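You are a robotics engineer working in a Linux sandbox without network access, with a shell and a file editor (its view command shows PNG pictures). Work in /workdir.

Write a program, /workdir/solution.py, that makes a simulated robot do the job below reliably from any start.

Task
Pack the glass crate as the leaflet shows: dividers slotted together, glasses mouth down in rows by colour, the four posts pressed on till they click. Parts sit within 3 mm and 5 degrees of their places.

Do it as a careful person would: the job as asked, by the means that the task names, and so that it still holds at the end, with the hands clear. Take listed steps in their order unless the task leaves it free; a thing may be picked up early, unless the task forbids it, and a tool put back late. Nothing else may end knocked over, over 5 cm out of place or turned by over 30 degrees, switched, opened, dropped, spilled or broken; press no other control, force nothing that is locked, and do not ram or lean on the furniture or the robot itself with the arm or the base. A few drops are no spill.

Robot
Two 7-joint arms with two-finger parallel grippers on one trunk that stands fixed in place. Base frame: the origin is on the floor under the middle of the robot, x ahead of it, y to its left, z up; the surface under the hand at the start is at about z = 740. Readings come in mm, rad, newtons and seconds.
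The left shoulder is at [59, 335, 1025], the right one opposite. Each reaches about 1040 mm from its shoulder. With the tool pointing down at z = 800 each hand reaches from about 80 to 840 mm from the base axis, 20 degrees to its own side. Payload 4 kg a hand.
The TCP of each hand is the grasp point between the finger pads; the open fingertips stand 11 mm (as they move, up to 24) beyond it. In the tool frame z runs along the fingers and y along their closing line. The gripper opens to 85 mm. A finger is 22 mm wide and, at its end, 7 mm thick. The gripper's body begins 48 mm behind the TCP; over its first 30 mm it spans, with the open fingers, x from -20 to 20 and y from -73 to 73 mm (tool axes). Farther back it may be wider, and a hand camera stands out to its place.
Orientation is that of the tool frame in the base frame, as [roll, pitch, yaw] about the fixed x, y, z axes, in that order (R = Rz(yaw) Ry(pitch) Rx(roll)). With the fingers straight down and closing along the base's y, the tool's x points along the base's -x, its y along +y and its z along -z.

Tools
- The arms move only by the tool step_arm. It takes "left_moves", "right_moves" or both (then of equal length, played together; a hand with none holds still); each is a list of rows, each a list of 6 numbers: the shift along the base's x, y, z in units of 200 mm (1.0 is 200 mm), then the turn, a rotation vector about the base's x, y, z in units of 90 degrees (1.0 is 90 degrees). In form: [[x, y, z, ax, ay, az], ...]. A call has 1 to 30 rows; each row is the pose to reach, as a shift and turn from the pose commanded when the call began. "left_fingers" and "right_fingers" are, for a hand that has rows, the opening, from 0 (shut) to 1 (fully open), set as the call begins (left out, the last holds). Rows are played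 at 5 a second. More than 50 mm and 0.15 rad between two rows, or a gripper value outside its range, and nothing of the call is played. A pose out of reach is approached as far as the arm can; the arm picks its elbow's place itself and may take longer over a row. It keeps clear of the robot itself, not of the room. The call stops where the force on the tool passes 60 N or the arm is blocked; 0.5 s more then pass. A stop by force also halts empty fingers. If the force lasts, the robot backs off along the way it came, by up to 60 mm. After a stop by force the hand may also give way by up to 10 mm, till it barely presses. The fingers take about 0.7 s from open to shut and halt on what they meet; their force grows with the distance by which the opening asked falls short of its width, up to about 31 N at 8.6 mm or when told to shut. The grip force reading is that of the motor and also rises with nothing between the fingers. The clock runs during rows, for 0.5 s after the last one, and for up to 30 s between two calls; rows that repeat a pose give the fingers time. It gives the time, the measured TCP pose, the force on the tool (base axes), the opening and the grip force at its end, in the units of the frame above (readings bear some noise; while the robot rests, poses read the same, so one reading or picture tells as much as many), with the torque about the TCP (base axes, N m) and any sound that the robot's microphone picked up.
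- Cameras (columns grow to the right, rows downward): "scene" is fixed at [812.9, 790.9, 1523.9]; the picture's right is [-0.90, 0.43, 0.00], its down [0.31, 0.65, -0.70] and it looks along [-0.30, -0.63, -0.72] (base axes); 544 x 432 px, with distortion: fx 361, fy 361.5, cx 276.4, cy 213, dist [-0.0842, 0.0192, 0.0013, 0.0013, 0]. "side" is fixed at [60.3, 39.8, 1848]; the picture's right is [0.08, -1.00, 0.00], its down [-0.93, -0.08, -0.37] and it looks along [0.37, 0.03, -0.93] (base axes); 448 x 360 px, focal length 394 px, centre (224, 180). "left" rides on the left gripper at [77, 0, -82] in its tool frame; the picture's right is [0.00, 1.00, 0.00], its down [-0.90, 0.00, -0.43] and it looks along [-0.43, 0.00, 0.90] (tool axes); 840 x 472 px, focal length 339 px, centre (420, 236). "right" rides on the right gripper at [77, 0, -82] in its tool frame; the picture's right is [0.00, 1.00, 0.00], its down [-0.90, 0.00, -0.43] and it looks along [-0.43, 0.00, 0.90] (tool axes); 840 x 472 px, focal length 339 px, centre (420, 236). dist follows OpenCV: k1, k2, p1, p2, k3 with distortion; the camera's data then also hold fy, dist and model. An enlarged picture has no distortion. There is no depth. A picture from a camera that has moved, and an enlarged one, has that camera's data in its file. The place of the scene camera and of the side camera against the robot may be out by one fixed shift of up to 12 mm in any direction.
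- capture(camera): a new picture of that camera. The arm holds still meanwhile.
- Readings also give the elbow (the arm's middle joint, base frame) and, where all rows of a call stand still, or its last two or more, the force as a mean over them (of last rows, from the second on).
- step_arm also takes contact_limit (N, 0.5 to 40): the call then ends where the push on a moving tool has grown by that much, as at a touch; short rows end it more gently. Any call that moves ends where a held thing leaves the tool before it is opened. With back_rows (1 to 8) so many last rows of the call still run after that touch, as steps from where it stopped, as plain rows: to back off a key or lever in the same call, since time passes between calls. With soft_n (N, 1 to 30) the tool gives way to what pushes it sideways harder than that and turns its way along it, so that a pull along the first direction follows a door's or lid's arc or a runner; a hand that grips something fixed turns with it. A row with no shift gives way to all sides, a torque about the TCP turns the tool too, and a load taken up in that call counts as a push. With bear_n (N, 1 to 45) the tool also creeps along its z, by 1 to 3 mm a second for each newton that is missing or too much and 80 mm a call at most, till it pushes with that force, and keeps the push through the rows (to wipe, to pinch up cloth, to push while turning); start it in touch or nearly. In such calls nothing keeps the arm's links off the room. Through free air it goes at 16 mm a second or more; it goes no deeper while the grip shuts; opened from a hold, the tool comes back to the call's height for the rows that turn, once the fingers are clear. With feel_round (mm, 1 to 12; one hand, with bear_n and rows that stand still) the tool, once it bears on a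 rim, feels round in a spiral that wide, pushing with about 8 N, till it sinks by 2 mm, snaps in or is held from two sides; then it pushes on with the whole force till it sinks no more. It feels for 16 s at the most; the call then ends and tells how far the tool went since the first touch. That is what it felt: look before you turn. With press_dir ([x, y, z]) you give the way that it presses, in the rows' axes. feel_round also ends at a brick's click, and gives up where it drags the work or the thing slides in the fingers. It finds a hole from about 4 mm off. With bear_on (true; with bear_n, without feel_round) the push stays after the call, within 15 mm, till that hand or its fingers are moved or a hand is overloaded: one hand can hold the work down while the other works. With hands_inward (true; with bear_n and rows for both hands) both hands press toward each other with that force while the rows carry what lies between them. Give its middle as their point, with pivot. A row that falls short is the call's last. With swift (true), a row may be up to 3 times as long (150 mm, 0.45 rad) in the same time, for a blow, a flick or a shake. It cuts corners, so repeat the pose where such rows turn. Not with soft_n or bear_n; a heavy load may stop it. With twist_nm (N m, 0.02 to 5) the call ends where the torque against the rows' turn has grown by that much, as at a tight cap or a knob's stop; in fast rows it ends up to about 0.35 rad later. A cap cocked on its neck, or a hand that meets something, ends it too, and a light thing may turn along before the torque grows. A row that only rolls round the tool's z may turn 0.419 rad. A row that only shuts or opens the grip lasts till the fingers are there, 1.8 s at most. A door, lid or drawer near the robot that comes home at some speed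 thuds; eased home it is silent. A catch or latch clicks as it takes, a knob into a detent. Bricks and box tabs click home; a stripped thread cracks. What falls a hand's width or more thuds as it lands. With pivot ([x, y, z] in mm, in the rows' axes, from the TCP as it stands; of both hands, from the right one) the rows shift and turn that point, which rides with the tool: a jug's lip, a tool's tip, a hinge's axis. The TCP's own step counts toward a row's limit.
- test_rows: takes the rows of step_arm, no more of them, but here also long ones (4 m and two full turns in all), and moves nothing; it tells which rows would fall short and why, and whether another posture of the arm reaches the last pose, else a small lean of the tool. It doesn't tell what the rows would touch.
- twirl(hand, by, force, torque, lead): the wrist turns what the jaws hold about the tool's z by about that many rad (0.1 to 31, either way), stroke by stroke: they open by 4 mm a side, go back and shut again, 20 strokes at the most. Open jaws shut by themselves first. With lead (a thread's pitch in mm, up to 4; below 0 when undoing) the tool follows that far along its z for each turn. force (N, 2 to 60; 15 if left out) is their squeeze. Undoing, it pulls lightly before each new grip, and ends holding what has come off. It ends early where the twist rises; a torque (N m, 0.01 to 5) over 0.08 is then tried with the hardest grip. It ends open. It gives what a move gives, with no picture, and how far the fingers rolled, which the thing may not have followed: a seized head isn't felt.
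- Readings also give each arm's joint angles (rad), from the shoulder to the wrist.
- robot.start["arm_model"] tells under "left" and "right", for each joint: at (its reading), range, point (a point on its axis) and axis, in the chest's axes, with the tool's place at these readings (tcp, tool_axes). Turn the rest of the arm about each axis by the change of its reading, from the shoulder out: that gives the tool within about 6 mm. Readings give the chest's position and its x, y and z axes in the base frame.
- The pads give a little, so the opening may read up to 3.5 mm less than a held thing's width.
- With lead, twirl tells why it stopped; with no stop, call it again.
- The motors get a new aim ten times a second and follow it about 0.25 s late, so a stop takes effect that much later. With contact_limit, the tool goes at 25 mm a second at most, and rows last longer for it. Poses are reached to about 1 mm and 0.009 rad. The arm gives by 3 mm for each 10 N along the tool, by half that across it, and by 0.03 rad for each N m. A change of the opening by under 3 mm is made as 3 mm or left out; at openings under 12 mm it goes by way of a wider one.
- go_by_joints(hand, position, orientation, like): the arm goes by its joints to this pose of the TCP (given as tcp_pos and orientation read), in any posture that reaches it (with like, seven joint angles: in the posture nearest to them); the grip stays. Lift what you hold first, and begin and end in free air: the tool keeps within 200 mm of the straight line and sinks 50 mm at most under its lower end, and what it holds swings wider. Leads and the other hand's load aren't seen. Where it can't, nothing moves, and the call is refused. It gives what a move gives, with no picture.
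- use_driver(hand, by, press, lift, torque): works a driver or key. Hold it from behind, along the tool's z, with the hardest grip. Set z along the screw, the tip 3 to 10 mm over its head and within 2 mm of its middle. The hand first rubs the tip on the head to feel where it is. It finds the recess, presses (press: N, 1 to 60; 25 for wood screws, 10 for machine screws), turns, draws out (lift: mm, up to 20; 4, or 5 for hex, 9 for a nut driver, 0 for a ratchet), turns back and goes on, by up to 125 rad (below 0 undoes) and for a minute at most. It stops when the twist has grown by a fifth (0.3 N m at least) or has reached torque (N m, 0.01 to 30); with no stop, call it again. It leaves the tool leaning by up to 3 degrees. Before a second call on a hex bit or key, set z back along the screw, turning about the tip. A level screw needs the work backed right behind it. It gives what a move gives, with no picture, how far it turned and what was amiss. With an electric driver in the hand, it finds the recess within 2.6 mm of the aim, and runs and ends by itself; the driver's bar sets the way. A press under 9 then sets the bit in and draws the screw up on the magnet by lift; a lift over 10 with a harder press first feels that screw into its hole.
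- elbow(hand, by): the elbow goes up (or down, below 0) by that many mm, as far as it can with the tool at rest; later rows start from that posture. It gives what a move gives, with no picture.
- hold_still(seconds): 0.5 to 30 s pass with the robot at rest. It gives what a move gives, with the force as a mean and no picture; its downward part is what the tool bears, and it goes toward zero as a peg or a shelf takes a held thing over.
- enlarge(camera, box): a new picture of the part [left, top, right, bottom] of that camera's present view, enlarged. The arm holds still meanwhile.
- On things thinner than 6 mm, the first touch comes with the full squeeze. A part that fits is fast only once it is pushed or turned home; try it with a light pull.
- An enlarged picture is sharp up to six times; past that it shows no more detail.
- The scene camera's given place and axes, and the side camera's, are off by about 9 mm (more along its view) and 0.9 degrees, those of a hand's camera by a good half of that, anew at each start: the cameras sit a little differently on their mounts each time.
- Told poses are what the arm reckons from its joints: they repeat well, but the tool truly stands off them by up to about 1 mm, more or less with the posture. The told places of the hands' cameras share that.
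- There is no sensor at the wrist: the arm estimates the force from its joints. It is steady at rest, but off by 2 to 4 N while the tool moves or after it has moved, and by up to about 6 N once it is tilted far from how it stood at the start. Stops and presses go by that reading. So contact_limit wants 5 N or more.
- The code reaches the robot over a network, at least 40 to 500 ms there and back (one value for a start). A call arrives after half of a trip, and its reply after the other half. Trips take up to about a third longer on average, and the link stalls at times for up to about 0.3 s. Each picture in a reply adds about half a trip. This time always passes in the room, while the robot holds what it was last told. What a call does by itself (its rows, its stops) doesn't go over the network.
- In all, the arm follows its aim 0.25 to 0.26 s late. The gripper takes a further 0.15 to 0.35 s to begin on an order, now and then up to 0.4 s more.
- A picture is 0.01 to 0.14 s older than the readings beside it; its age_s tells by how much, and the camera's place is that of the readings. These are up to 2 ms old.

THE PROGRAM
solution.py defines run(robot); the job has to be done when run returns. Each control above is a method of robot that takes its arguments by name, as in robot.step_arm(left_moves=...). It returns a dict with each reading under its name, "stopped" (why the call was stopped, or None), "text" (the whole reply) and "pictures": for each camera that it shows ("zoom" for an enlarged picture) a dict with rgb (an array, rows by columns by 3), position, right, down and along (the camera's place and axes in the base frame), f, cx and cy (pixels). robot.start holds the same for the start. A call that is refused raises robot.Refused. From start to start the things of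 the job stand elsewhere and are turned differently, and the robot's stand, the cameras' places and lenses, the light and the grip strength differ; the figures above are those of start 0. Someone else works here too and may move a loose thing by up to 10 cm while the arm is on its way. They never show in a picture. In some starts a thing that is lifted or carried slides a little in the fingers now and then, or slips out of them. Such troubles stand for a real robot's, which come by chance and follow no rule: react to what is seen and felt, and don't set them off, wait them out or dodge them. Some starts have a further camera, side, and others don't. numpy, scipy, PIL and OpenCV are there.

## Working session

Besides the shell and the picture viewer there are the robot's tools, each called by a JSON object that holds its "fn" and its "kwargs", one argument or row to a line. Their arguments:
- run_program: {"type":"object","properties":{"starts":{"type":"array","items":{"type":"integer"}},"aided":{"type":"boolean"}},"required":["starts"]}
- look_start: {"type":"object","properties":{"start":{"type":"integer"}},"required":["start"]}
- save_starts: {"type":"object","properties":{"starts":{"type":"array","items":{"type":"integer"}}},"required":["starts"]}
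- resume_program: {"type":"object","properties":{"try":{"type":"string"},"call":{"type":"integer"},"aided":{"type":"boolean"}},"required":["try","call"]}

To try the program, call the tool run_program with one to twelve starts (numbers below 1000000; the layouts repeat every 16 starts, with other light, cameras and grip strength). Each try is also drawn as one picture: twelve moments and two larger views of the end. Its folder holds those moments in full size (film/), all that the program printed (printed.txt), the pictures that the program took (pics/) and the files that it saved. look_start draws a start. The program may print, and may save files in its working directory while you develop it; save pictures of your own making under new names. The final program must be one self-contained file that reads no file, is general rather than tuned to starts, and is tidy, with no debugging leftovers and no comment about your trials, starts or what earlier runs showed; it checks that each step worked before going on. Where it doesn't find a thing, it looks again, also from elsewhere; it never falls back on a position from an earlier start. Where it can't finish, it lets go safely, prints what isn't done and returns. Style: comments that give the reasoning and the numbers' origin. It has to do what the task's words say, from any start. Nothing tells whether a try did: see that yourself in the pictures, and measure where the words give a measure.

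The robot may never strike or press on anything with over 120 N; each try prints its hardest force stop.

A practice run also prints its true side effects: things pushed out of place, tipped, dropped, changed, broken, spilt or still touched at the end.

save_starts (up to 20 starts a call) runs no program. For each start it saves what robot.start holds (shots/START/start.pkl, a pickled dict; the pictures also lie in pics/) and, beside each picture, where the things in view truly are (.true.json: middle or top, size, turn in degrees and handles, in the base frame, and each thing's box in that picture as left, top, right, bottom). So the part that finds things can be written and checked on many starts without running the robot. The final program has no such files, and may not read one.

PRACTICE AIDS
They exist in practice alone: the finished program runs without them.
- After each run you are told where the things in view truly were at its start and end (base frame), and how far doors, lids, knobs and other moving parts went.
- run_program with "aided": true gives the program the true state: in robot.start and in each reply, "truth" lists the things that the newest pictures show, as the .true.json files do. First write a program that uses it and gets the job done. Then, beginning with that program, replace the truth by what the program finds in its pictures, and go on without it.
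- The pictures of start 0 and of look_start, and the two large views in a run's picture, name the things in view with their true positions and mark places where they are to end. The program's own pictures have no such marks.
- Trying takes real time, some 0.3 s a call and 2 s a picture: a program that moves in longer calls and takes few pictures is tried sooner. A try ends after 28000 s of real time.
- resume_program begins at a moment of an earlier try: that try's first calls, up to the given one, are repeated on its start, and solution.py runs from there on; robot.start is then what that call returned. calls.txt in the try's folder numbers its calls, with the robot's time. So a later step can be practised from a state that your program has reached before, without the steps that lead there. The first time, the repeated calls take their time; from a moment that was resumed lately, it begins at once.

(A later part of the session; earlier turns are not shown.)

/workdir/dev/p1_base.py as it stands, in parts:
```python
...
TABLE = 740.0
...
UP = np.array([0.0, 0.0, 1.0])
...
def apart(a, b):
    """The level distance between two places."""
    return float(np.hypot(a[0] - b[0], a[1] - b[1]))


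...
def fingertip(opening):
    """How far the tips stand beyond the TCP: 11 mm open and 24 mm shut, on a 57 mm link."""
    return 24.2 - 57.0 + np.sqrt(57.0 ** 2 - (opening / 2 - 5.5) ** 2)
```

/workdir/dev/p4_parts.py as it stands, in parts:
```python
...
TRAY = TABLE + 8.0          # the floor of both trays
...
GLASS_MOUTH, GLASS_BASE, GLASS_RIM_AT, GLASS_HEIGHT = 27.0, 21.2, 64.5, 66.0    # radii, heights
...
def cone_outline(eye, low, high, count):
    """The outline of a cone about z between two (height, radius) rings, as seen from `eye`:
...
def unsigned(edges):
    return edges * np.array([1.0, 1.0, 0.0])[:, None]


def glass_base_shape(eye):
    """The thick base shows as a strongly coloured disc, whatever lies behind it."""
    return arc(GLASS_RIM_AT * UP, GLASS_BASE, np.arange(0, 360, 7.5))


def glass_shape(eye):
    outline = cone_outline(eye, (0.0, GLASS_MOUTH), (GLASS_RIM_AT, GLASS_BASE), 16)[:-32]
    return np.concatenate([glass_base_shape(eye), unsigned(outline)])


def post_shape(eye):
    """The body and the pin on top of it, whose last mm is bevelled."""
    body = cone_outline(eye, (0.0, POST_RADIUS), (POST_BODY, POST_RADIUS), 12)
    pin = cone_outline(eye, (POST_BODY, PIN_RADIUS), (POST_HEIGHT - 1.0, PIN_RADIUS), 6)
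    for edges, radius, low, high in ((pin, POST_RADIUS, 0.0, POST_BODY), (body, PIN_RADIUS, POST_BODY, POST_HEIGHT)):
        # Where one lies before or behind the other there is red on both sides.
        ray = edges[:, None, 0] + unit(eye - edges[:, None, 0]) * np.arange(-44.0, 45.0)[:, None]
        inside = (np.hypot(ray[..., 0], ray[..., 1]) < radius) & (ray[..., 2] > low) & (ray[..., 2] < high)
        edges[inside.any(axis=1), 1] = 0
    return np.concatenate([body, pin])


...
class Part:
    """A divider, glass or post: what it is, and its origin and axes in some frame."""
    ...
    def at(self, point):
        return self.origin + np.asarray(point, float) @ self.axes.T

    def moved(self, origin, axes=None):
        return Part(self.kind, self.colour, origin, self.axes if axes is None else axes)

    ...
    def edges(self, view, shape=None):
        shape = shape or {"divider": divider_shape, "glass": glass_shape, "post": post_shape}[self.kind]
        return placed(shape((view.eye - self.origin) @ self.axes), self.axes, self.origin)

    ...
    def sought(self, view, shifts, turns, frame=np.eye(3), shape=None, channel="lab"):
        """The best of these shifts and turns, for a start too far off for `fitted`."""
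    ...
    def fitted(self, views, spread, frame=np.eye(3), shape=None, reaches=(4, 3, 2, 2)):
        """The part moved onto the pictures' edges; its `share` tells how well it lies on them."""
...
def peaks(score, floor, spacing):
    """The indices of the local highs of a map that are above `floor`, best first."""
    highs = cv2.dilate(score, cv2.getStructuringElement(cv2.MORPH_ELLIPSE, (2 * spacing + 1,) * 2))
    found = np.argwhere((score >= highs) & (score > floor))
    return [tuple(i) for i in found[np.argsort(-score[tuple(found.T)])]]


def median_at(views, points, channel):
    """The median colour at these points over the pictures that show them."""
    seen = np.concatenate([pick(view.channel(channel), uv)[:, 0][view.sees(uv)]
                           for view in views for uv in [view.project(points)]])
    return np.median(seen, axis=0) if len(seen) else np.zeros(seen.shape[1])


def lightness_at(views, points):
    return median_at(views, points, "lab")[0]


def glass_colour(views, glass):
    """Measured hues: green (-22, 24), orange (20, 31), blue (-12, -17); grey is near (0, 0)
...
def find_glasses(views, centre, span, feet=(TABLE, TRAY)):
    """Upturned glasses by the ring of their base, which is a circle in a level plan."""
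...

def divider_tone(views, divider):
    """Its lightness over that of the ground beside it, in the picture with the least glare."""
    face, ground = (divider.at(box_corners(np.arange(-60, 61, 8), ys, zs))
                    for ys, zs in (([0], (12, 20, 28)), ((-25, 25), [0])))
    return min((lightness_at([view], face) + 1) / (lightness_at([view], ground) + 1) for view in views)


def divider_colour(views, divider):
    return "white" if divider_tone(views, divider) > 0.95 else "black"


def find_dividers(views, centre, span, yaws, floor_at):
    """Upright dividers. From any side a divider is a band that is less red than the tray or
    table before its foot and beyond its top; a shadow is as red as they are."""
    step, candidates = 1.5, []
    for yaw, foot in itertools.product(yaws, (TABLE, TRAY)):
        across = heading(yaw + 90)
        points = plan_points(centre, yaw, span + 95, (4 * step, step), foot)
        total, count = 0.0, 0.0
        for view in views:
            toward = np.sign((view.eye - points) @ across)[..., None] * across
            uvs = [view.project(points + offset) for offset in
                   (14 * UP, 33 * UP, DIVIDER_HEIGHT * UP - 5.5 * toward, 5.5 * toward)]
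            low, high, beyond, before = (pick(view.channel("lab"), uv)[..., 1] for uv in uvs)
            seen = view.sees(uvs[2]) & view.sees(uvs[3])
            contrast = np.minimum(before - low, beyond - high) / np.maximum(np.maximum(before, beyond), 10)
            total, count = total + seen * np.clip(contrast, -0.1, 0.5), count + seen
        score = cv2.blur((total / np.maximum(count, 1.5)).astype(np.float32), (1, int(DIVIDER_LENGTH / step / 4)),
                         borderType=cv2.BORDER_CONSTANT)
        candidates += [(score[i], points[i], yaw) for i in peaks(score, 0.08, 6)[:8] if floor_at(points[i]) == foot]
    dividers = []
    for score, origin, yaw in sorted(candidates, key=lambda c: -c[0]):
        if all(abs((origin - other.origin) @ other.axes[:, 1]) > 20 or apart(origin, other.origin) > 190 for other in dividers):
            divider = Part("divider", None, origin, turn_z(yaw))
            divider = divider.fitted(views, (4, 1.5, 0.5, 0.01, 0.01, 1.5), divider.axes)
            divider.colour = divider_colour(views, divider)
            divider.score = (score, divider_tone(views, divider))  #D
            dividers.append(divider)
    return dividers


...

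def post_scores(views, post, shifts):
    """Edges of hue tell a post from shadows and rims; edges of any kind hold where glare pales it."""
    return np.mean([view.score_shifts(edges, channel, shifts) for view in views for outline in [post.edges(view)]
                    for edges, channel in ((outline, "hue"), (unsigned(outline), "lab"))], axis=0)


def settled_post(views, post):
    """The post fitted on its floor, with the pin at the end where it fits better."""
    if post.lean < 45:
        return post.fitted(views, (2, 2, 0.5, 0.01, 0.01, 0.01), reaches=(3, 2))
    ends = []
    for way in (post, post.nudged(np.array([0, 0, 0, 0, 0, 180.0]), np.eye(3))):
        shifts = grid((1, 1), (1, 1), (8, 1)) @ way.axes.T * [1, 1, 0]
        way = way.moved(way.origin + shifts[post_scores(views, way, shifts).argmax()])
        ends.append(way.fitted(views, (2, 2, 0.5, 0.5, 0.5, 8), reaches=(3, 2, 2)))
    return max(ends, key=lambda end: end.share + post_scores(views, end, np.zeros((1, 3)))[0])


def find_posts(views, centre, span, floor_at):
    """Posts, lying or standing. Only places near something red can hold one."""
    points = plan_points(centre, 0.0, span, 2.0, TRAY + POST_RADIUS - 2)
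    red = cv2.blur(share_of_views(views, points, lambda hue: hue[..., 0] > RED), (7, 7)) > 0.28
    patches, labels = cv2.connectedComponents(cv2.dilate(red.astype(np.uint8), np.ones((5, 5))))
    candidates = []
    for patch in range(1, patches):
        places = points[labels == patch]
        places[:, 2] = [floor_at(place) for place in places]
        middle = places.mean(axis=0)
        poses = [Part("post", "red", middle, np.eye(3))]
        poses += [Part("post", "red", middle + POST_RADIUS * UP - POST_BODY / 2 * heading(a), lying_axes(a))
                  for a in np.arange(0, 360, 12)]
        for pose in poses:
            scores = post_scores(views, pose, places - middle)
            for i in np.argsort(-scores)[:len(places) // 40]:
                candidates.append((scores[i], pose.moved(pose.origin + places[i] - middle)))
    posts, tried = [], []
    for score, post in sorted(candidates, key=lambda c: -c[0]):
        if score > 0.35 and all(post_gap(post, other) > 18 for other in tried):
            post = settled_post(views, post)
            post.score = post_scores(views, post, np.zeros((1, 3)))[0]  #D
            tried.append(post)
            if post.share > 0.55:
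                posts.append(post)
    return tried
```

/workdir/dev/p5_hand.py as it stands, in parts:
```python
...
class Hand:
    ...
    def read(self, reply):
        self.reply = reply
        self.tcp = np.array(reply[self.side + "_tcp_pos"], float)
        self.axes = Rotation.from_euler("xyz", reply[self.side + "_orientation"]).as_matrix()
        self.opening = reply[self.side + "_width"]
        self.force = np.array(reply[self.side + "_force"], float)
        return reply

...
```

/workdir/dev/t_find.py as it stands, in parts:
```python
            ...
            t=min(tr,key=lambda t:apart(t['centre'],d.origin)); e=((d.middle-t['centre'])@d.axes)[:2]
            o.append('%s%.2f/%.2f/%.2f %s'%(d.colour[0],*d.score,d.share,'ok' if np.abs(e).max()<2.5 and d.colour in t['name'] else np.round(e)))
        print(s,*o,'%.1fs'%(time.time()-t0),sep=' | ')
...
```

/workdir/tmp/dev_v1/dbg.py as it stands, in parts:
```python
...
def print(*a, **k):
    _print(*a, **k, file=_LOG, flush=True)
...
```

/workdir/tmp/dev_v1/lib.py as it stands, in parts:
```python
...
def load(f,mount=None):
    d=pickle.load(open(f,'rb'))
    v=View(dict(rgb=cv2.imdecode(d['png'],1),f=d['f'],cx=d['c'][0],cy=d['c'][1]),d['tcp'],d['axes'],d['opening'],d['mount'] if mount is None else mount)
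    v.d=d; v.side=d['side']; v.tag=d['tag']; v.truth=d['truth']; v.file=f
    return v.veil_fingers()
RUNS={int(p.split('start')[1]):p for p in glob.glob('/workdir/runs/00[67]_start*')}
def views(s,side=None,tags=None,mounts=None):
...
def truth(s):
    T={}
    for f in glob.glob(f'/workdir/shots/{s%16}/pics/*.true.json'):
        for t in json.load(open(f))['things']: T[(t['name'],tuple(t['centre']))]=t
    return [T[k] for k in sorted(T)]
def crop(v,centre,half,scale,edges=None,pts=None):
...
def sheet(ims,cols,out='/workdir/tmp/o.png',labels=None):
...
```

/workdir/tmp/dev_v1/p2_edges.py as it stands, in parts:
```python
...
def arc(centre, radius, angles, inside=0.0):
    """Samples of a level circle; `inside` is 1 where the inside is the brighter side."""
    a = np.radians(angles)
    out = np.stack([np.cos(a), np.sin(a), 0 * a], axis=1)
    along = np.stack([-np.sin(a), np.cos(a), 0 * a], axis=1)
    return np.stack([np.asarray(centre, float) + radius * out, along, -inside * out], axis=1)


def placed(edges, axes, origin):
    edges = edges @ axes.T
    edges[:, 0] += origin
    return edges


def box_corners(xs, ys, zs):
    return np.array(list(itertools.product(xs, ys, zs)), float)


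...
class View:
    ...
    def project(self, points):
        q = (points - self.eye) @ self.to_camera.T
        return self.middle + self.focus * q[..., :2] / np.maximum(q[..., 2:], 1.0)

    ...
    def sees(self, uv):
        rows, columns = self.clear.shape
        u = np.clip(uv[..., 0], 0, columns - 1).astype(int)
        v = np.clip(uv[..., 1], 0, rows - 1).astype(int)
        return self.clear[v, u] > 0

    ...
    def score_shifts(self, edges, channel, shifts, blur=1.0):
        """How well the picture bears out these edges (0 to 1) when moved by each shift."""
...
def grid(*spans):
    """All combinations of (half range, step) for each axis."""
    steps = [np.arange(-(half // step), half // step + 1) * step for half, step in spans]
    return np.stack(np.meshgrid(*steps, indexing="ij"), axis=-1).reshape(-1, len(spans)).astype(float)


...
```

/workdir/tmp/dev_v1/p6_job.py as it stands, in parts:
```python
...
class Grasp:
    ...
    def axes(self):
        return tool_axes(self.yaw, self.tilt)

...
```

```bash
cd /workdir && python3 - <<'E'
p='/workdir/dev/p4_parts.py'
s=open(p).read()
i=s.index("def divider_tone"); j=s.index("def find_dividers(")
s=s[:i]+'''def divider_colour(views, divider):
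    """By the picture with the least glare: white is over 1.2 times as light as the ground
    beside it, and black under 0.6 times."""
    face, ground = (divider.at(box_corners(np.arange(-60, 61, 8), ys, zs))
                    for ys, zs in (([0], (12, 20, 28)), ((-25, 25), [0])))
    dark = [median_at([view], face, "lab")[0] < 0.9 * median_at([view], ground, "lab")[0]
            for view in views if view.sees(view.project(face)).mean() > 0.3]
    return "black" if any(dark) else "white"


'''+s[j:]
s=s.replace('''def lightness_at(views, points):
    return median_at(views, points, "lab")[0]


''','')
s=s.replace('''            divider.score = (score, divider_tone(views, divider))  #D
            dividers.append(divider)
    return dividers''','''            divider.score = score  #D
            dividers.append(divider)
    return [divider for divider in dividers if divider.share > 0.45]''')
s=s.replace("for i in peaks(score, 0.08, 6)[:8] if","for i in peaks(score, 0.25, 6)[:8] if")
s=s.replace('''            post.score = post_scores(views, post, np.zeros((1, 3)))[0]  #D
            tried.append(post)
            if post.share > 0.55:
                posts.append(post)
    return tried
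''','''            post.score = post_scores(views, post)[0]  #D
            tried.append(post)
    # Posts score 0.6 and more, red print on the leaflet up to 0.45.
    return [post for post in tried if post_scores(views, post)[0] > 0.52]
''').replace("    posts, tried = [], []\n","    tried = []\n")
s=s.replace("def post_scores(views, post, shifts):","def post_scores(views, post, shifts=np.zeros((1, 3))):").replace("post_scores(views, end, np.zeros((1, 3)))[0]","post_scores(views, end)[0]")
open(p,'w').write(s)
E
sed -i "s/'%s%.2f\/%.2f\/%.2f %s'%(d.colour\[0\],\*d.score,/'%s%.2f\/%.2f %s'%(d.colour[0],d.score,/" dev/t_find.py; python3 dev/t_find.py d | cut -c1-110 | grep -v "ok.*ok.*ok.*ok | ...s"; grep -n -B6 "lowered.*True" runs/008_start0/log.txt runs/009_start*/log.txt | grep -v "press\|eased" | grep "gripped\|held\|lowered.*True" | cut -c1-120 | head -30
```

```text
009_start5 | b0.44/0.92 ok | 0.5s
009_start5 | b0.45/0.91 ok | 0.6s
009_start9 | 0.5s
009_start9 | 0.5s
runs/009_start5/log.txt-24-   gripped 4.1 31.8 [-0.47  0.    0.01] [-1.5 -1.1  1.6]
runs/009_start5/log.txt-26-   held [ 0.1  -0.15 -0.32] tilt 0.7 0.94 w 4.1
runs/009_start5/log.txt:30:   lowered [0.24 0.11 5.06] [ 0.2 -0.8  1.7] True
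runs/009_start5/log.txt-103-   gripped 46.8 35.6 [-0.57  0.33  0.37] [1.4 1.4 0.9]
runs/009_start5/log.txt-105-   held [ 0.31 -0.01 -0.77] tilt -0.5 0.72 w 46.8
runs/009_start5/log.txt:109:   lowered [-0.18  0.    1.21] [0.9 1.1 2.4] True
runs/009_start5/log.txt-150-   gripped 21.6 35.5 [-0.49 -0.12 -0.51] [-1.5 -1.1  2.2]
runs/009_start5/log.txt-152-   held [ 0.24 -0.05  0.13] tilt -0.3 0.59 w 21.6
runs/009_start5/log.txt:156:   lowered [0.43 0.74 4.48] [-0.2 -0.7 -0.2] True
runs/009_start9/log.txt-113-   gripped 45.6 27.9 [-0.66  0.25 -0.38] [ 1.5  1.9 -0.3]
runs/009_start9/log.txt-115-   held [ 0.34 -0.02 -0.36] tilt 1.0 0.66 w 44.8
runs/009_start9/log.txt:119:   lowered [0.91 1.37 4.57] [-0.7  1.8 -1.1] True
runs/009_start9/log.txt-133-   gripped 22.1 27.6 [-0.31  0.17  0.21] [-1.3  2.2  2.8]
runs/009_start9/log.txt-135-   held [ 0.49 -0.13  1.44] tilt -1.8 0.63 w 22.1
runs/009_start9/log.txt:139:   lowered [-0.41 -0.42  1.93] [0.  0.4 0.8] True
runs/009_start9/log.txt-160-   gripped 21.6 28.1 [ 0.08 -0.09 -0.28] [-0.1  1.3 -1. ]
runs/009_start9/log.txt-162-   held [-0.1  -0.11 -0.36] tilt -0.7 0.59 w 21.6
runs/009_start9/log.txt:166:   lowered [-0.27 -0.36  9.88] [-1.5  3.7  1.2] True
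```

```bash
cd /workdir && cat > /tmp/a.py <<'E'
exec(open('/workdir/dev/lib.py').read())
ims=[];lab=[]
for r,n in (('009_start5',10),('009_start5',13),('009_start5',24),('009_start9',47),('009_start9',56),('009_start9',62)):
    v=load(glob.glob('/workdir/runs/%s/w%03d*'%(r,n))[0])
    t=min(v.truth,key=lambda t:np.linalg.norm(t['centre']-v.tcp))
    print(r,n,t['name'],(t['centre']-v.tcp)@v.axes,t['tilt'],t['foot_top_z'],v.opening)
    ims.append(v.rgb[:,210:630]);lab.append('%s %d'%(r,n))
sheet(ims,3,labels=lab)
E
python3 /tmp/a.py
```

```text
009_start5 10 white divider [-13.21   0.35  26.24] 0 [821.0, 857.0] 4.1
009_start5 13 white divider [-13.54   0.53  26.94] 0 [822.0, 858.0] 4.1
009_start5 24 white divider [-15.51  31.54 101.99] 0 [747.0, 783.0] 0.0
009_start9 47 blue glass [ 0.15  1.5  33.11] 0 [790.0, 856.0] 44.8
009_start9 56 blue glass [58.45 16.21 64.27] 0 [747.0, 813.0] 22.1
009_start9 62 stacking post [ 1.15  0.11 21.  ] 0 [805.0, 846.0] 21.6
```

View /workdir/tmp/o.png

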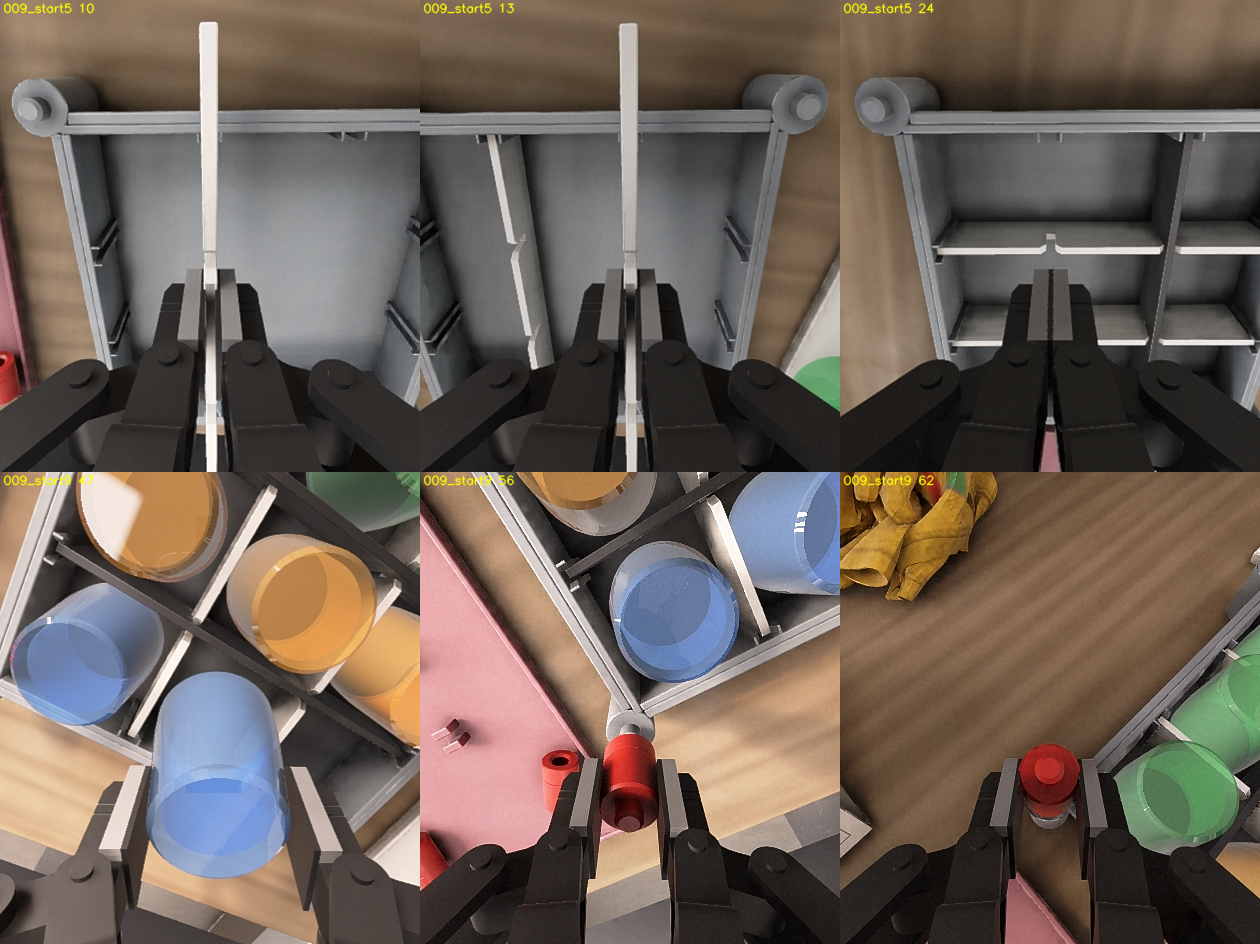

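```bash
cd /workdir && cat > /tmp/a.py <<'E'
exec(open('/workdir/dev/lib.py').read())
for r in ('008_start0','009_start5','009_start9'):
    F=sorted(glob.glob('/workdir/runs/%s/w*'%r))
    for a,f in zip(F,F[1:]):
        if 'take' in a and 'set_down' in f:
            v=load(f)
            t=min(v.truth,key=lambda t:np.linalg.norm(t['centre']-v.tcp))
            if 'glass' not in t['name'] or v.opening<30: continue
            tr=(t['centre']-v.tcp)@v.axes
            g=Part('glass',None,v.tcp+v.axes[:,2]*fingertip(46.5)-42*UP,np.eye(3))
            a=g.fitted([v],(2,.5,2,.3,2,.3),v.axes,reaches=(6,4,3,2))
            b=g.sought(v,grid((6,.75),(1,1),(8,1))+[0,0,3],[(0,k,0) for k in(-6,-3,0,3,6)],v.axes).fitted([v],(2,.5,2,.3,2,.3),v.axes,reaches=(3,2,2))
            c=g.sought(v,grid((6,.75),(1,1),(8,1))+[0,0,3],[(0,0,0)],v.axes,shape=glass_base_shape).fitted([v],(2,.5,2,.3,2,.3),v.axes,shape=glass_base_shape,reaches=(3,2,2))
            print(r[-1],f.split('/')[-1][:4],'w%.1f'%v.opening,'true',tr.round(1),t['tilt'],'nom',((g.middle-v.tcp)@v.axes).round(1),*['| %s %.1f %.2f'%(((p.middle-v.tcp)@v.axes).round(1),p.lean,p.share) for p in(a,b,c)])
E
python3 /tmp/a.py
```

```text
0 w028 w47.2 true [-1.4  0.1 31.1] 1 nom [-0.  -0.1 30.4] | [-0.9 -0.1 30.7] 0.4 0.84 | [-3.1 -0.2 32.3] 3.1 0.59 | [-1.9 -0.  31.3] 1.1 1.00
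0 w031 w46.8 true [-0.3  0.3 29.8] 0 nom [ 0.   0.  30.4] | [ 0.4  0.3 29.9] 0.7 0.81 | [-1.5 -0.  31.3] 2.9 0.71 | [-5.8  0.4 34. ] 0.6 0.90
0 w038 w47.2 true [-0.8  0.3 30.4] 0 nom [-0.  -0.1 30.4] | [ 0.1  0.1 30.2] 0.6 0.80 | [-1.8  0.7 31.4] 2.7 0.69 | [-6.2  0.2 34.2] 0.5 0.98
0 w041 w47.2 true [ 0.5 -0.3 30.4] 0 nom [-0.  -0.  30.4] | [ 0.7  0.1 30.3] 0.5 0.82 | [-1.5  0.7 31.9] 3.0 0.74 | [-5.9  0.3 34.5] 0.4 1.00
0 w044 w45.6 true [-0.9  0.2 30.7] 0 nom [ 0.   0.  30.4] | [-0.7  0.1 30.1] 0.6 0.80 | [-2.7  0.7 31.4] 2.9 0.66 | [-1.2  0.1 30.4] 0.9 0.94
0 w047 w47.2 true [ 0.3  0.6 30.5] 0 nom [-0.  -0.  30.4] | [ 0.3  0.1 30.4] 0.8 0.80 | [-1.6  0.7 31.7] 2.4 0.59 | [-6.4  0.4 34.9] 0.2 0.88
0 w050 w45.6 true [-0.8 -0.5 30.7] 0 nom [-0.   0.  30.4] | [-0.3  0.2 30.6] 0.4 0.68 | [-2.5  0.3 32.1] 3.1 0.64 | [-6.9  0.3 34.9] 0.7 0.97
0 w053 w47.2 true [-0.8 -0.3 30. ] 1 nom [-0.   0.  30.4] | [ 0.   0.1 29.3] 0.7 0.75 | [-3.6 -0.1 31.7] 6.1 0.57 | [-6.8  0.4 33.7] 0.4 0.91
0 w056 w45.6 true [-0.4  0.3 31.4] 0 nom [ 0.   0.1 30.4] | [ 0.2  0.1 30.5] 0.9 0.77 | [-1.9  0.4 32.1] 2.7 0.69 | [-6.7  0.4 35.1] 0.1 0.95
5 w031 w46.8 true [-1.2 -0.  29.3] 1 nom [-1.5  0.  30.2] | [-1.3  0.3 29.8] 0.9 0.85 | [-4.3  0.7 33.2] 2.4 0.79 | [-7.2  0.4 35. ] 0.2 0.87
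5 w034 w47.2 true [ 0.6 -1.2 30. ] 0 nom [ 0.   0.  30.4] | [ 0.7  0.1 29.6] 0.8 0.82 | [-1.8  0.5 32.3] 2.8 0.80 | [-4.8  0.7 34.6] 0.8 0.92
5 w037 w46.8 true [-1.8  0.4 29.6] 0 nom [-1.5  0.  30.2] | [-1.5 -0.3 29.8] 1.1 0.87 | [-4.8  0.7 34.4] 2.5 0.70 | [-6.9  0.2 34.5] 0.2 0.74
5 w040 w46.8 true [ 0.7 -0.3 30.6] 0 nom [-0.   0.  30.4] | [ 0.2 -0.1 30.8] 0.8 0.91 | [-2.2  0.1 33.3] 3.0 0.78 | [-5.9  0.2 36.1] 0.6 0.85
5 w043 w46.8 true [-0.2 -0.6 30.5] 0 nom [ 0.  -0.  30.4] | [-0.7  0.1 30.4] 0.8 0.72 | [-4.6  0.1 34.5] 5.6 0.71 | [-5.   0.5 34.3] 1.5 0.85
5 w046 w46.8 true [-0.9  0.2 30.4] 0 nom [-1.6 -0.  30.2] | [-1.2 -0.  29.8] 0.4 0.70 | [-4.2  0.3 33.4] 2.9 0.76 | [-7.5  0.1 35.3] 0.1 0.84
5 w049 w46.8 true [-0.8  0.4 30.3] 1 nom [-1.5 -0.  30.2] | [-1.  -0.1 30. ] 0.8 0.82 | [-3.7 -0.3 33.2] 2.3 0.73 | [-5.7 -0.1 34.5] 0.6 0.81
5 w052 w46.8 true [ 0.  -0.8 30.6] 0 nom [-0.   0.  30.4] | [ 0.2 -0.1 29.9] 0.5 0.72 | [-3.4  0.8 33.6] 2.7 0.63 | [-6.2  0.4 35.5] 0.7 0.87
5 w055 w46.3 true [ 0.2 -0.3 32.4] 0 nom [ 0.   0.1 30.4] | [-0.   0.1 32.2] 0.6 0.72 | [-2.5  0.4 34.9] 3.1 0.71 | [-5.9  0.2 37.5] 1.0 0.88
9 w026 w47.2 true [-1.3  1.2 30.8] 0 nom [-1.5  0.  30.2] | [-1.3 -0.  30.3] 0.9 0.75 | [-4.  -0.  32.9] 2.4 0.74 | [-7.6  0.3 35. ] 0.3 0.82
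9 w029 w46.7 true [-0.7  0.4 30.2] 0 nom [-0.   0.  30.4] | [ 0.  -0.  30.4] 0.5 0.64 | [-2.2  1.  32.1] 2.8 0.61 | [-6.8  0.3 35.4] 0.5 1.00
9 w032 w45.6 true [-0.8  0.4 30. ] 0 nom [-1.5  0.  30.2] | [-1.2  0.1 30.1] 0.6 0.72 | [-1.2  0.1 30.2] 0.6 0.75 | [-7.3  0.7 34.8] 0.2 0.95
9 w035 w45.6 true [-1.2  1.1 30.1] 0 nom [-0.   0.  30.4] | [ 0.4  0.1 29.3] 1.7 0.77 | [-2.5  0.1 31.7] 3.0 0.67 | [-6.5  0.6 34.4] 0.7 0.95
9 w038 w47.2 true [-1.1  1.  30.5] 0 nom [ 0.  -0.  30.4] | [ 0.7  0.  29.9] 1.4 0.70 | [-2.1  0.3 32.2] 3.0 0.64 | [-6.7  0.2 35.3] 0.3 0.93
9 w041 w46.7 true [-0.6  0.5 30. ] 0 nom [-1.5 -0.  30.2] | [-1.3  0.  30.5] 0.5 0.72 | [-1.3 -0.  30.5] 0.5 0.70 | [-7.8  0.3 35.4] 0.3 0.89
9 w044 w46.4 true [-3.4 -0.3 30.7] 0 nom [-1.5  0.  30.2] | [-1.9  0.1 30.7] 0.5 0.80 | [-1.9  0.1 30.7] 0.5 0.80 | [-1.2  0.1 30.4] 0.2 0.97
9 w047 w44.8 true [ 0.2  1.5 33.1] 0 nom [-0.  -0.  30.4] | [ 0.7  0.  29.7] 1.0 0.60 | [-1.8  0.4 35.4] 2.9 0.77 | [-5.9  0.2 38.3] 0.5 0.89
9 w050 w45.6 true [-0.2  0.4 30.2] 0 nom [ 0.  -0.  30.4] | [ 0.8  0.1 29.7] 1.4 0.70 | [-2.1 -0.2 32.2] 2.8 0.76 | [-6.3  0.2 35. ] 0.2 0.92
```

```bash
cd /workdir && cat > /tmp/a.py <<'E'
exec(open('/workdir/dev/lib.py').read())
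out=[];ims=[]
for r in ('008_start0','009_start5','009_start9'):
    F=sorted(glob.glob('/workdir/runs/%s/w*'%r))
    for a,f in zip(F,F[1:]):
        if 'take' in a and 'set_down' in f:
            v=load(f)
            t=min(v.truth,key=lambda t:np.linalg.norm(t['centre']-v.tcp))
            if 'glass' not in t['name'] or v.opening<30: continue
            g=Part('glass',None,v.tcp+v.axes[:,2]*fingertip(46.5)-42*UP,np.eye(3))
            a=g.fitted([v],(2,.5,2,.3,2,.3),v.axes,reaches=(6,4,3,2))
            if a.share<0.75: continue
            S=np.zeros((30,24))
            for i,h in enumerate(np.arange(50,65,.5)):
                for j,rr in enumerate(np.arange(17,23,.25)):
                    S[i,j]=v.score_shifts(placed(arc(h*UP,rr,np.arange(0,360,7.5)),a.axes,a.origin),'lab',np.zeros((1,3)),0.7)[0]
            out.append(S)
            if len(out) in (1,7,12): ims.append(crop(v,a.at(45*UP),(100,125),2,a.edges(v)[::2]))
S=np.mean(out,0)
for i in peaks(S.astype(np.float32),0.3,2)[:5]: print(50+i[0]*.5,17+i[1]*.25,S[i])
sheet(ims,3)
E
python3 /tmp/a.py
```

```text
64.5 21.25 0.5583254178365071
58.0 18.25 0.5078410983085633
64.5 18.0 0.30789981683095297
50.0 19.75 0.3063472876946131
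51.0 19.5 0.3046103278795878
```

View /workdir/tmp/o.png

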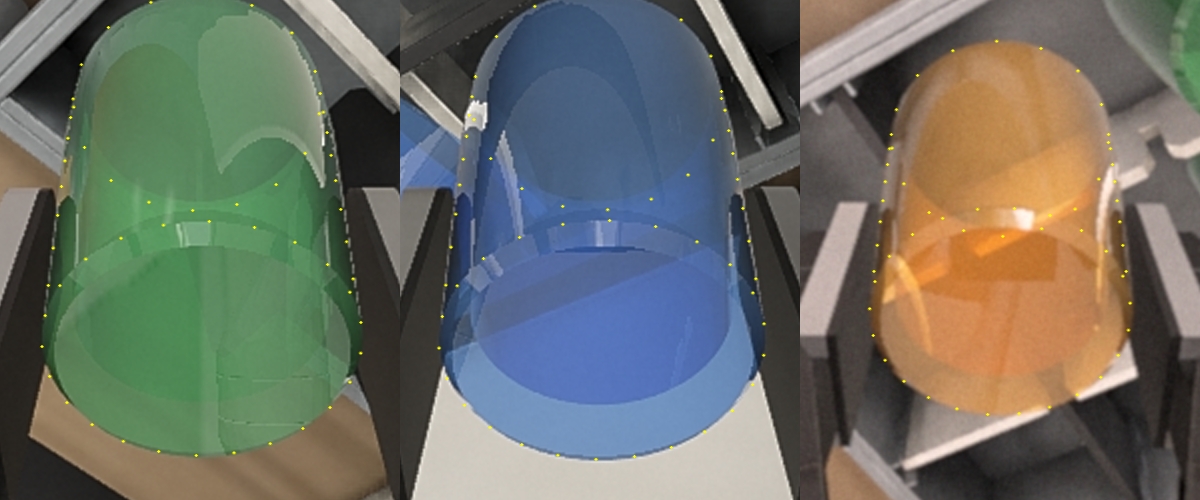

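```bash
cd /workdir && python3 - <<'E'
p='/workdir/dev/p4_parts.py'
s=open(p).read()
s=s.replace('''    """The thick base shows as a strongly coloured disc, whatever lies behind it."""
    return arc(GLASS_RIM_AT * UP, GLASS_BASE, np.arange(0, 360, 7.5))''','''    """The thick base shows as a strongly coloured disc, whatever lies behind it. Its inner
    face shows through as a second ring, which would else be taken for the first."""
    return np.concatenate([arc(GLASS_RIM_AT * UP, GLASS_BASE, np.arange(0, 360, 7.5)),
                           arc(58.0 * UP, 18.25, np.arange(0, 360, 15))])''')
open(p,'w').write(s)
E
cat > /tmp/a.py <<'E'
exec(open('/workdir/dev/lib.py').read())
rng=np.random.default_rng(0)
E=[]
for r in ('008_start0','009_start5','009_start9'):
    F=sorted(glob.glob('/workdir/runs/%s/w*'%r))
    for a,f in zip(F,F[1:]):
        if 'take' in a and 'set_down' in f:
            v=load(f)
            t=min(v.truth,key=lambda t:np.linalg.norm(t['centre']-v.tcp))
            if 'glass' not in t['name'] or v.opening<30: continue
            tr=(t['centre']-v.tcp)@v.axes
            g=Part('glass',None,v.tcp+v.axes[:,2]*fingertip(46.5)-42*UP,np.eye(3))
            a=g.fitted([v],(2,.5,2,.3,2,.3),v.axes,reaches=(6,4,3,2))
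            t0=time.time()
            b=g.sought(v,grid((6,.6),(0,1),(9,1))+[0,0,4],[(0,k,0) for k in np.arange(-9,9.1,1.5)],v.axes).fitted([v],(2,.5,2,.3,2,.3),v.axes,reaches=(3,2,2))
            print(r[-1],f.split('/')[-1][:4],'true',tr.round(1),*['| %s %.1f %.2f'%(((p.middle-v.tcp)@v.axes).round(1),p.lean,p.share) for p in(a,b)],'%.2f'%(time.time()-t0))
E
python3 /tmp/a.py; cat > /tmp/b.py <<'E'
exec(open('/workdir/dev/lib.py').read())
M,C=pickle.load(open('/workdir/tmp/mounts.pkl','rb'))
for s in sorted(RUNS):
    T=truth(s)
    G=find_glasses(views(s,'right',('survey',),M),(570,-230),380)
    tr=[t for t in T if t['name'].endswith('glass')]; out=[];err=[];ok=[]
    for g in G:
        t=min(tr,key=lambda t:apart(t['centre'],g.origin)); e=g.middle-t['centre']
        if np.linalg.norm(e)>10 or g.colour not in t['name']: out.append(('FALSE',g.origin,g.colour,round(g.score,2),round(g.share,2)))
        else: err.append(e); ok.append((g.score,g.share))
    print(s,len(err),'/',len(tr),np.abs(err).max(0),np.min(ok,0),out)
E
python3 /tmp/b.py
```

```text
0 w028 true [-1.4  0.1 31.1] | [-0.9 -0.1 30.6] 0.4 0.79 | [-4.6 -0.  33.4] 6.5 0.51 0.07
0 w031 true [-0.3  0.3 29.8] | [ 0.4  0.2 29.9] 0.7 0.79 | [ 0.4  0.2 29.9] 0.7 0.78 0.07
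0 w038 true [-0.8  0.3 30.4] | [ 0.1  0.1 30.1] 0.6 0.74 | [ 0.1  0.1 30.1] 0.6 0.74 0.07
0 w041 true [ 0.5 -0.3 30.4] | [ 0.7  0.1 30.2] 0.6 0.77 | [-1.3  0.2 31.7] 3.0 0.71 0.08
0 w044 true [-0.9  0.2 30.7] | [-0.7  0.1 30. ] 0.6 0.76 | [-0.7  0.1 30. ] 0.6 0.74 0.08
0 w047 true [ 0.3  0.6 30.5] | [ 0.3  0.1 30.4] 0.8 0.80 | [-2.3  0.2 32.3] 3.7 0.69 0.07
0 w050 true [-0.8 -0.5 30.7] | [-0.3  0.1 30.5] 0.4 0.66 | [-2.5  0.2 32.2] 3.2 0.61 0.08
0 w053 true [-0.8 -0.3 30. ] | [ 0.   0.1 29.3] 0.6 0.77 | [-4.2 -0.1 32.4] 7.3 0.55 0.08
0 w056 true [-0.4  0.3 31.4] | [ 0.2  0.1 30.5] 0.9 0.78 | [-3.6  0.1 33.5] 5.9 0.62 0.08
5 w031 true [-1.2 -0.  29.3] | [-1.2  0.2 29.5] 0.9 0.83 | [-4.3  0.5 33.1] 2.3 0.69 0.08
5 w034 true [ 0.6 -1.2 30. ] | [ 0.7  0.2 29.6] 0.8 0.77 | [-1.7  0.3 32.1] 2.7 0.74 0.08
5 w037 true [-1.8  0.4 29.6] | [-1.3 -0.2 29.4] 1.2 0.84 | [-7.8 -0.1 32.2] 9.3 0.54 0.08
5 w040 true [ 0.7 -0.3 30.6] | [ 0.2 -0.1 30.6] 0.8 0.78 | [-4.8  0.2 35.9] 7.6 0.56 0.08
5 w043 true [-0.2 -0.6 30.5] | [-0.6  0.1 30.3] 0.8 0.70 | [-4.5  0.1 34.4] 5.3 0.76 0.08
5 w046 true [-0.9  0.2 30.4] | [-1.1  0.  29.8] 0.4 0.70 | [-4.6 -0.2 34.6] 3.1 0.58 0.07
5 w049 true [-0.8  0.4 30.3] | [-0.9 -0.  29.8] 0.8 0.82 | [-3.6 -0.3 33. ] 2.2 0.75 0.06
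5 w052 true [ 0.  -0.8 30.6] | [ 0.2  0.  29.9] 0.5 0.64 | [-6.1 -0.1 35.5] 1.0 0.71 0.08
5 w055 true [ 0.2 -0.3 32.4] | [-0.   0.2 32.1] 0.6 0.73 | [-5.7 -0.  38.3] 8.7 0.66 0.07
9 w026 true [-1.3  1.2 30.8] | [-1.3  0.  30.1] 0.9 0.79 | [-4.  -0.  32.8] 2.4 0.68 0.07
9 w029 true [-0.7  0.4 30.2] | [ 0.  -0.  30.4] 0.5 0.68 | [-3.6  0.1 33.4] 5.9 0.58 0.07
9 w032 true [-0.8  0.4 30. ] | [-1.2  0.1 30. ] 0.7 0.74 | [-1.2  0.1 30.1] 0.7 0.75 0.07
9 w035 true [-1.2  1.1 30.1] | [-0.3  0.1 29.8] 0.6 0.73 | [-2.6  0.1 31.8] 3.1 0.66 0.07
9 w038 true [-1.1  1.  30.5] | [ 0.2 -0.1 30.2] 0.6 0.69 | [-3.4  0.1 33.3] 5.7 0.66 0.07
9 w041 true [-0.6  0.5 30. ] | [-1.3 -0.  30.4] 0.5 0.74 | [-1.3 -0.  30.5] 0.5 0.73 0.07
9 w044 true [-3.4 -0.3 30.7] | [-1.8  0.2 30.6] 0.6 0.82 | [-1.8  0.2 30.6] 0.6 0.83 0.08
9 w047 true [ 0.2  1.5 33.1] | [ 0.5  0.1 30.5] 1.2 0.45 | [-1.8  0.1 35.4] 2.9 0.73 0.08
9 w050 true [-0.2  0.4 30.2] | [ 0.5  0.  29.9] 0.9 0.65 | [-3.5  0.1 33.4] 5.8 0.57 0.08
0 9 / 9 [2.52 0.8  6.  ] [0.64 0.66] [('FALSE', array([ 374.97, -255.56,  752.2 ]), 'orange', np.float32(0.64), np.float64(0.6))]
1 5 / 9 [2.54 0.99 2.17] [0.67 0.75] [('FALSE', array([ 304.82, -306.16,  742.08]), 'green', np.float32(0.64), np.float64(0.76))]
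2 9 / 9 [0.76 0.5  1.79] [0.59 0.64] []
3 9 / 9 [0.94 0.64 0.89] [0.69 0.74] []
4 9 / 9 [1.32 1.1  2.51] [0.63 0.62] []
5 9 / 9 [3.37 1.69 7.45] [0.65 0.66] [('FALSE', array([ 377.87, -217.22,  747.52]), 'blue', np.float32(0.56), np.float64(0.63))]
6 9 / 9 [1.   0.78 2.13] [0.59 0.72] []
7 9 / 9 [0.71 1.09 1.22] [0.7  0.78] []
8 9 / 9 [0.75 0.75 6.85] [0.62 0.66] []
9 9 / 9 [0.86 1.56 1.49] [0.64 0.69] []
10 9 / 9 [1.04 1.27 1.44] [0.67 0.69] []
11 9 / 9 [3.43 1.95 6.11] [0.65 0.69] []
13 9 / 9 [1.09 1.   1.03] [0.7  0.72] []
14 9 / 9 [2.32 1.38 7.19] [0.57 0.66] []
```

```bash
cd /workdir && python3 - <<'E'
p='/workdir/dev/p4_parts.py'
s=open(p).read()
i=s.index("def glass_base_shape");j=s.index("def post_shape")
s=s[:i]+'''def glass_base_shape(eye):
    """The thick base shows as a strongly coloured disc, whatever lies behind it."""
    return arc(GLASS_RIM_AT * UP, GLASS_BASE, np.arange(0, 360, 7.5))


def glass_shape(eye):
    """The base, its inner face that shows through it, and the outline."""
    outline = cone_outline(eye, (0.0, GLASS_MOUTH), (GLASS_RIM_AT, GLASS_BASE), 16)[:-32]
    return np.concatenate([glass_base_shape(eye), arc(58.0 * UP, 18.25, np.arange(0, 360, 15)), unsigned(outline)])


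'''+s[j:]
open(p,'w').write(s)
E
python3 /tmp/b.py | cut -c1-150
cat > /tmp/a.py <<'E'
exec(open('/workdir/dev/lib.py').read())
for r in ('008_start0','009_start5','009_start9'):
    F=sorted(glob.glob('/workdir/runs/%s/w*'%r))
    for a,f in zip(F,F[1:]):
        if 'take' in a and 'set_down' in f:
            v=load(f)
            t=min(v.truth,key=lambda t:np.linalg.norm(t['centre']-v.tcp))
            if 'glass' not in t['name'] or v.opening<30: continue
            tr=(t['centre']-v.tcp)@v.axes
            g=Part('glass',None,v.tcp+v.axes[:,2]*fingertip(46.5)-42*UP,np.eye(3))
            o=[]
            for dz in (0,2.5,5,-5,-8):
                p=g.moved(g.origin-dz*UP).fitted([v],(1,.5,2,.3,1,.3),v.axes,reaches=(4,3,2,2))
                m=(p.middle-v.tcp)@v.axes
                o.append('| %.1f %.1f %.2f'%(m[0],m[2],p.share))
            print(r[-1],f.split('/')[-1][:4],'true %.1f %.1f'%(tr[0],tr[2]),*o)
E
python3 /tmp/a.py
```

```text
0 9 / 9 [2.33 0.85 5.84] [0.64 0.76] [('FALSE', array([ 374.97, -255.31,  751.82]), 'orange', np.float32(0.64), np.float64(0.71))]
1 6 / 9 [2.65 1.09 2.31] [0.64 0.64] [('FALSE', array([ 308.46, -307.44,  747.44]), 'green', np.float32(0.63), np.float64(0.98))]
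2 9 / 9 [0.6  0.48 1.91] [0.59 0.78] []
3 9 / 9 [0.86 0.56 1.01] [0.69 0.82] []
4 9 / 9 [1.18 0.52 2.6 ] [0.63 0.6 ] []
5 9 / 9 [3.11 1.97 7.32] [0.65 0.71] [('FALSE', array([ 377.92, -217.23,  747.5 ]), 'blue', np.float32(0.56), np.float64(0.73))]
6 9 / 9 [0.9  0.75 3.03] [0.59 0.81] []
7 9 / 9 [0.64 1.12 1.38] [0.7  0.84] []
8 9 / 9 [0.78 0.73 6.52] [0.62 0.81] []
9 9 / 9 [0.77 1.6  1.76] [0.64 0.85] []
10 9 / 9 [0.96 1.27 1.73] [0.67 0.8 ] [('FALSE', array([ 359.74, -178.21,  748.11]), 'blue', np.float32(0.52), np.float64(0.66))]
11 9 / 9 [3.61 2.19 6.49] [0.65 0.83] []
13 9 / 9 [1.04 0.94 1.22] [0.7  0.85] []
14 9 / 9 [2.3  1.51 6.86] [0.57 0.73] []
0 w028 true -1.4 31.1 | -0.8 30.6 0.78 | -0.2 30.3 0.61 | 0.6 33.6 0.34 | 0.4 25.6 0.43 | 0.3 21.2 0.42
0 w031 true -0.3 29.8 | 0.4 29.9 0.78 | 0.9 29.5 0.73 | 0.8 30.7 0.43 | -0.2 25.6 0.48 | 1.4 20.5 0.49
0 w038 true -0.8 30.4 | 0.1 30.1 0.74 | 0.8 29.6 0.72 | 0.4 31.4 0.37 | 1.5 24.1 0.44 | 0.3 22.9 0.49
0 w041 true 0.5 30.4 | 0.6 30.3 0.79 | 0.6 30.3 0.79 | 0.4 33.1 0.36 | 1.8 24.4 0.40 | 1.1 21.2 0.39
0 w044 true -0.9 30.7 | -0.7 30.0 0.75 | -0.7 32.5 0.35 | 1.5 33.1 0.41 | 0.3 25.4 0.49 | 0.7 22.4 0.29
0 w047 true 0.3 30.5 | 0.3 30.4 0.75 | 0.3 30.4 0.76 | 0.3 32.1 0.43 | 1.2 25.1 0.47 | 0.5 21.5 0.47
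0 w050 true -0.8 30.7 | -0.3 30.5 0.67 | 0.5 29.9 0.62 | 0.6 33.6 0.28 | 0.6 25.0 0.41 | 0.5 21.4 0.47
0 w053 true -0.8 30.0 | -0.0 29.3 0.78 | 0.8 28.7 0.63 | 0.9 33.5 0.29 | 1.0 24.9 0.43 | 0.6 22.8 0.31
0 w056 true -0.4 31.4 | 0.2 30.5 0.78 | 0.2 30.5 0.77 | -1.1 35.4 0.37 | 0.7 25.8 0.41 | 0.2 21.8 0.40
5 w031 true -1.2 29.3 | -1.1 29.4 0.85 | -1.2 29.5 0.87 | -3.5 35.2 0.48 | -0.5 24.8 0.65 | -0.0 23.8 0.56
5 w034 true 0.6 30.0 | 0.7 29.6 0.77 | 0.7 29.7 0.76 | -0.5 34.7 0.45 | 1.4 24.4 0.52 | 1.0 20.3 0.49
5 w037 true -1.8 29.6 | -1.3 29.4 0.80 | -2.6 33.2 0.53 | -3.6 35.2 0.53 | -0.3 24.8 0.60 | 0.6 22.5 0.59
5 w040 true 0.7 30.6 | 0.2 30.6 0.76 | 0.2 30.7 0.76 | 0.3 33.7 0.43 | 1.1 25.2 0.55 | 0.3 21.0 0.47
5 w043 true -0.2 30.5 | -0.6 30.3 0.73 | -0.6 30.3 0.72 | -1.7 35.9 0.48 | 0.5 24.5 0.59 | 1.0 22.2 0.46
5 w046 true -0.9 30.4 | -1.2 29.8 0.72 | -1.2 29.9 0.72 | -2.1 31.8 0.57 | -0.2 24.9 0.56 | 1.2 20.6 0.48
5 w049 true -0.8 30.3 | -0.9 29.8 0.81 | -1.0 29.9 0.83 | -2.8 34.3 0.54 | 0.1 24.6 0.62 | 0.7 22.8 0.56
5 w052 true 0.0 30.6 | 0.2 29.9 0.65 | 0.4 29.8 0.68 | -0.3 34.5 0.41 | 1.4 23.9 0.48 | 0.7 20.2 0.45
5 w055 true 0.2 32.4 | -0.0 32.1 0.74 | -0.0 32.2 0.73 | 0.7 31.4 0.66 | 1.3 24.0 0.41 | -0.7 23.5 0.42
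9 w026 true -1.3 30.8 | -1.3 30.2 0.78 | -1.3 30.2 0.77 | -3.1 33.9 0.42 | -0.1 24.9 0.56 | 0.5 21.3 0.35
9 w029 true -0.7 30.2 | 0.0 30.3 0.69 | 0.2 30.2 0.64 | -0.2 34.0 0.30 | 1.2 24.9 0.46 | 0.2 21.5 0.48
9 w032 true -0.8 30.0 | -1.2 30.1 0.76 | -1.2 30.1 0.74 | -1.7 31.0 0.52 | -0.0 25.1 0.57 | 1.4 20.3 0.36
9 w035 true -1.2 30.1 | -0.3 29.8 0.76 | 0.4 29.2 0.74 | 1.6 33.3 0.23 | 0.5 25.2 0.46 | 0.1 22.4 0.38
9 w038 true -1.1 30.5 | 0.1 30.3 0.71 | 0.8 29.7 0.68 | 0.9 29.7 0.62 | 1.4 24.2 0.47 | 0.6 21.4 0.42
9 w041 true -0.6 30.0 | -1.3 30.5 0.73 | -1.3 30.5 0.73 | -2.1 32.4 0.39 | 0.2 24.5 0.57 | 0.8 21.2 0.35
9 w044 true -3.4 30.7 | -1.8 30.6 0.83 | -1.9 30.6 0.83 | -2.0 32.9 0.37 | -0.4 24.9 0.51 | 0.8 21.8 0.44
9 w047 true 0.2 33.1 | 0.6 30.1 0.45 | 0.4 33.3 0.77 | 0.4 33.3 0.77 | -0.1 24.8 0.41 | -0.6 23.4 0.27
9 w050 true -0.2 30.2 | 0.4 30.0 0.67 | 0.9 29.6 0.71 | -0.6 33.9 0.42 | 0.7 26.4 0.47 | 0.3 21.2 0.32
```

```bash
cd /workdir && cat > /tmp/b.py <<'E'
exec(open('/workdir/dev/lib.py').read())
M,C=pickle.load(open('/workdir/tmp/mounts.pkl','rb'))
def sets():
    for s in sorted(RUNS): yield s,views(s,'right',('survey',),M),truth(s)
    for r,s in (('008_start0',0),('009_start5',5),('009_start9',9)):
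        V=[v for v in map(load,sorted(glob.glob('/workdir/runs/%s/w*survey*'%r))) if v.side=='right'][:4]
        yield r,V,truth(s)
for s,V,T in sets():
    G=find_glasses(V,(570,-230),380)
    tr=[t for t in T if t['name'].endswith('glass')]; out=[];err=[];ok=[]
    for g in G:
        H=[]
        for foot in (TABLE,TRAY):
            h=g.moved(np.r_[g.origin[:2],foot]).fitted(V,(3,3,.1,.01,.01,.01),reaches=(5,3,2,2)); H.append(h)
        h=max(H,key=lambda h:h.share)
        t=min(tr,key=lambda t:apart(t['centre'],g.origin)); e=h.middle-t['centre']
        n=sum(v.sees(v.project(g.at([[0,0,64.]])))[0] for v in V)
        if np.linalg.norm(e)>10 or g.colour not in t['name']: out.append('FALSE %s %.2f %.2f n%d'%(g.origin.round(),g.score,h.share,n))
        else: err.append(e); ok.append((g.score,h.share,n,abs(H[0].share-H[1].share)))
    print(s,len(V),len(err),'/',len(tr),np.abs(err).max(0),np.min(ok,0),out)
print([ (v.eye.round(),v.d['yaw'],v.d['tilt']) for v in views(0,'right',('survey',),M)])
E
python3 /tmp/b.py
```

```text
0 3 9 / 9 [0.87 0.84 0.1 ] [0.64 0.52 1.   0.09] ['FALSE [ 375. -255.  752.] 0.64 0.31 n1']
1 3 6 / 9 [1.87 1.09 0.08] [0.64 0.58 1.   0.14] ['FALSE [ 308. -307.  747.] 0.63 0.48 n1']
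2 3 9 / 9 [0.89 1.44 0.07] [0.59 0.5  2.   0.09] []
3 3 9 / 9 [1.07 0.65 0.06] [0.69 0.66 2.   0.21] []
4 3 9 / 9 [1.38 1.27 0.08] [0.63 0.44 2.   0.06] []
5 3 9 / 9 [5.08 2.02 8.  ] [0.65 0.45 1.   0.04] ['FALSE [ 378. -217.  748.] 0.56 0.38 n1']
6 3 9 / 9 [1.16 0.88 0.08] [0.59 0.6  1.   0.12] []
7 3 9 / 9 [0.9  1.12 0.08] [0.7  0.65 2.   0.17] []
8 3 9 / 9 [1.09 1.01 0.09] [0.62 0.52 1.   0.04] []
9 3 9 / 9 [0.84 1.53 0.09] [0.64 0.57 1.   0.17] []
10 3 9 / 9 [1.32 1.4  0.05] [0.67 0.56 1.   0.04] ['FALSE [ 360. -178.  748.] 0.52 0.40 n1']
11 3 9 / 9 [0.7  0.49 0.1 ] [0.65 0.54 1.   0.19] []
13 3 9 / 9 [1.15 1.   0.07] [0.7  0.62 3.   0.18] []
14 3 9 / 9 [3.58 1.91 7.99] [0.57 0.54 1.   0.02] []
008_start0 4 9 / 9 [0.24 0.47 0.04] [0.65 0.64 2.   0.22] []
009_start5 4 9 / 9 [1.06 2.   0.13] [0.56 0.52 1.   0.16] []
009_start9 4 9 / 9 [0.81 2.51 0.07] [0.63 0.5  3.   0.1 ] []
[(array([ 518.,  -23., 1105.]), np.float64(270.0), -5), (array([ 682., -248., 1104.]), np.float64(180.0), -20), (array([ 521., -377., 1104.]), np.float64(90.0), -5)]
```

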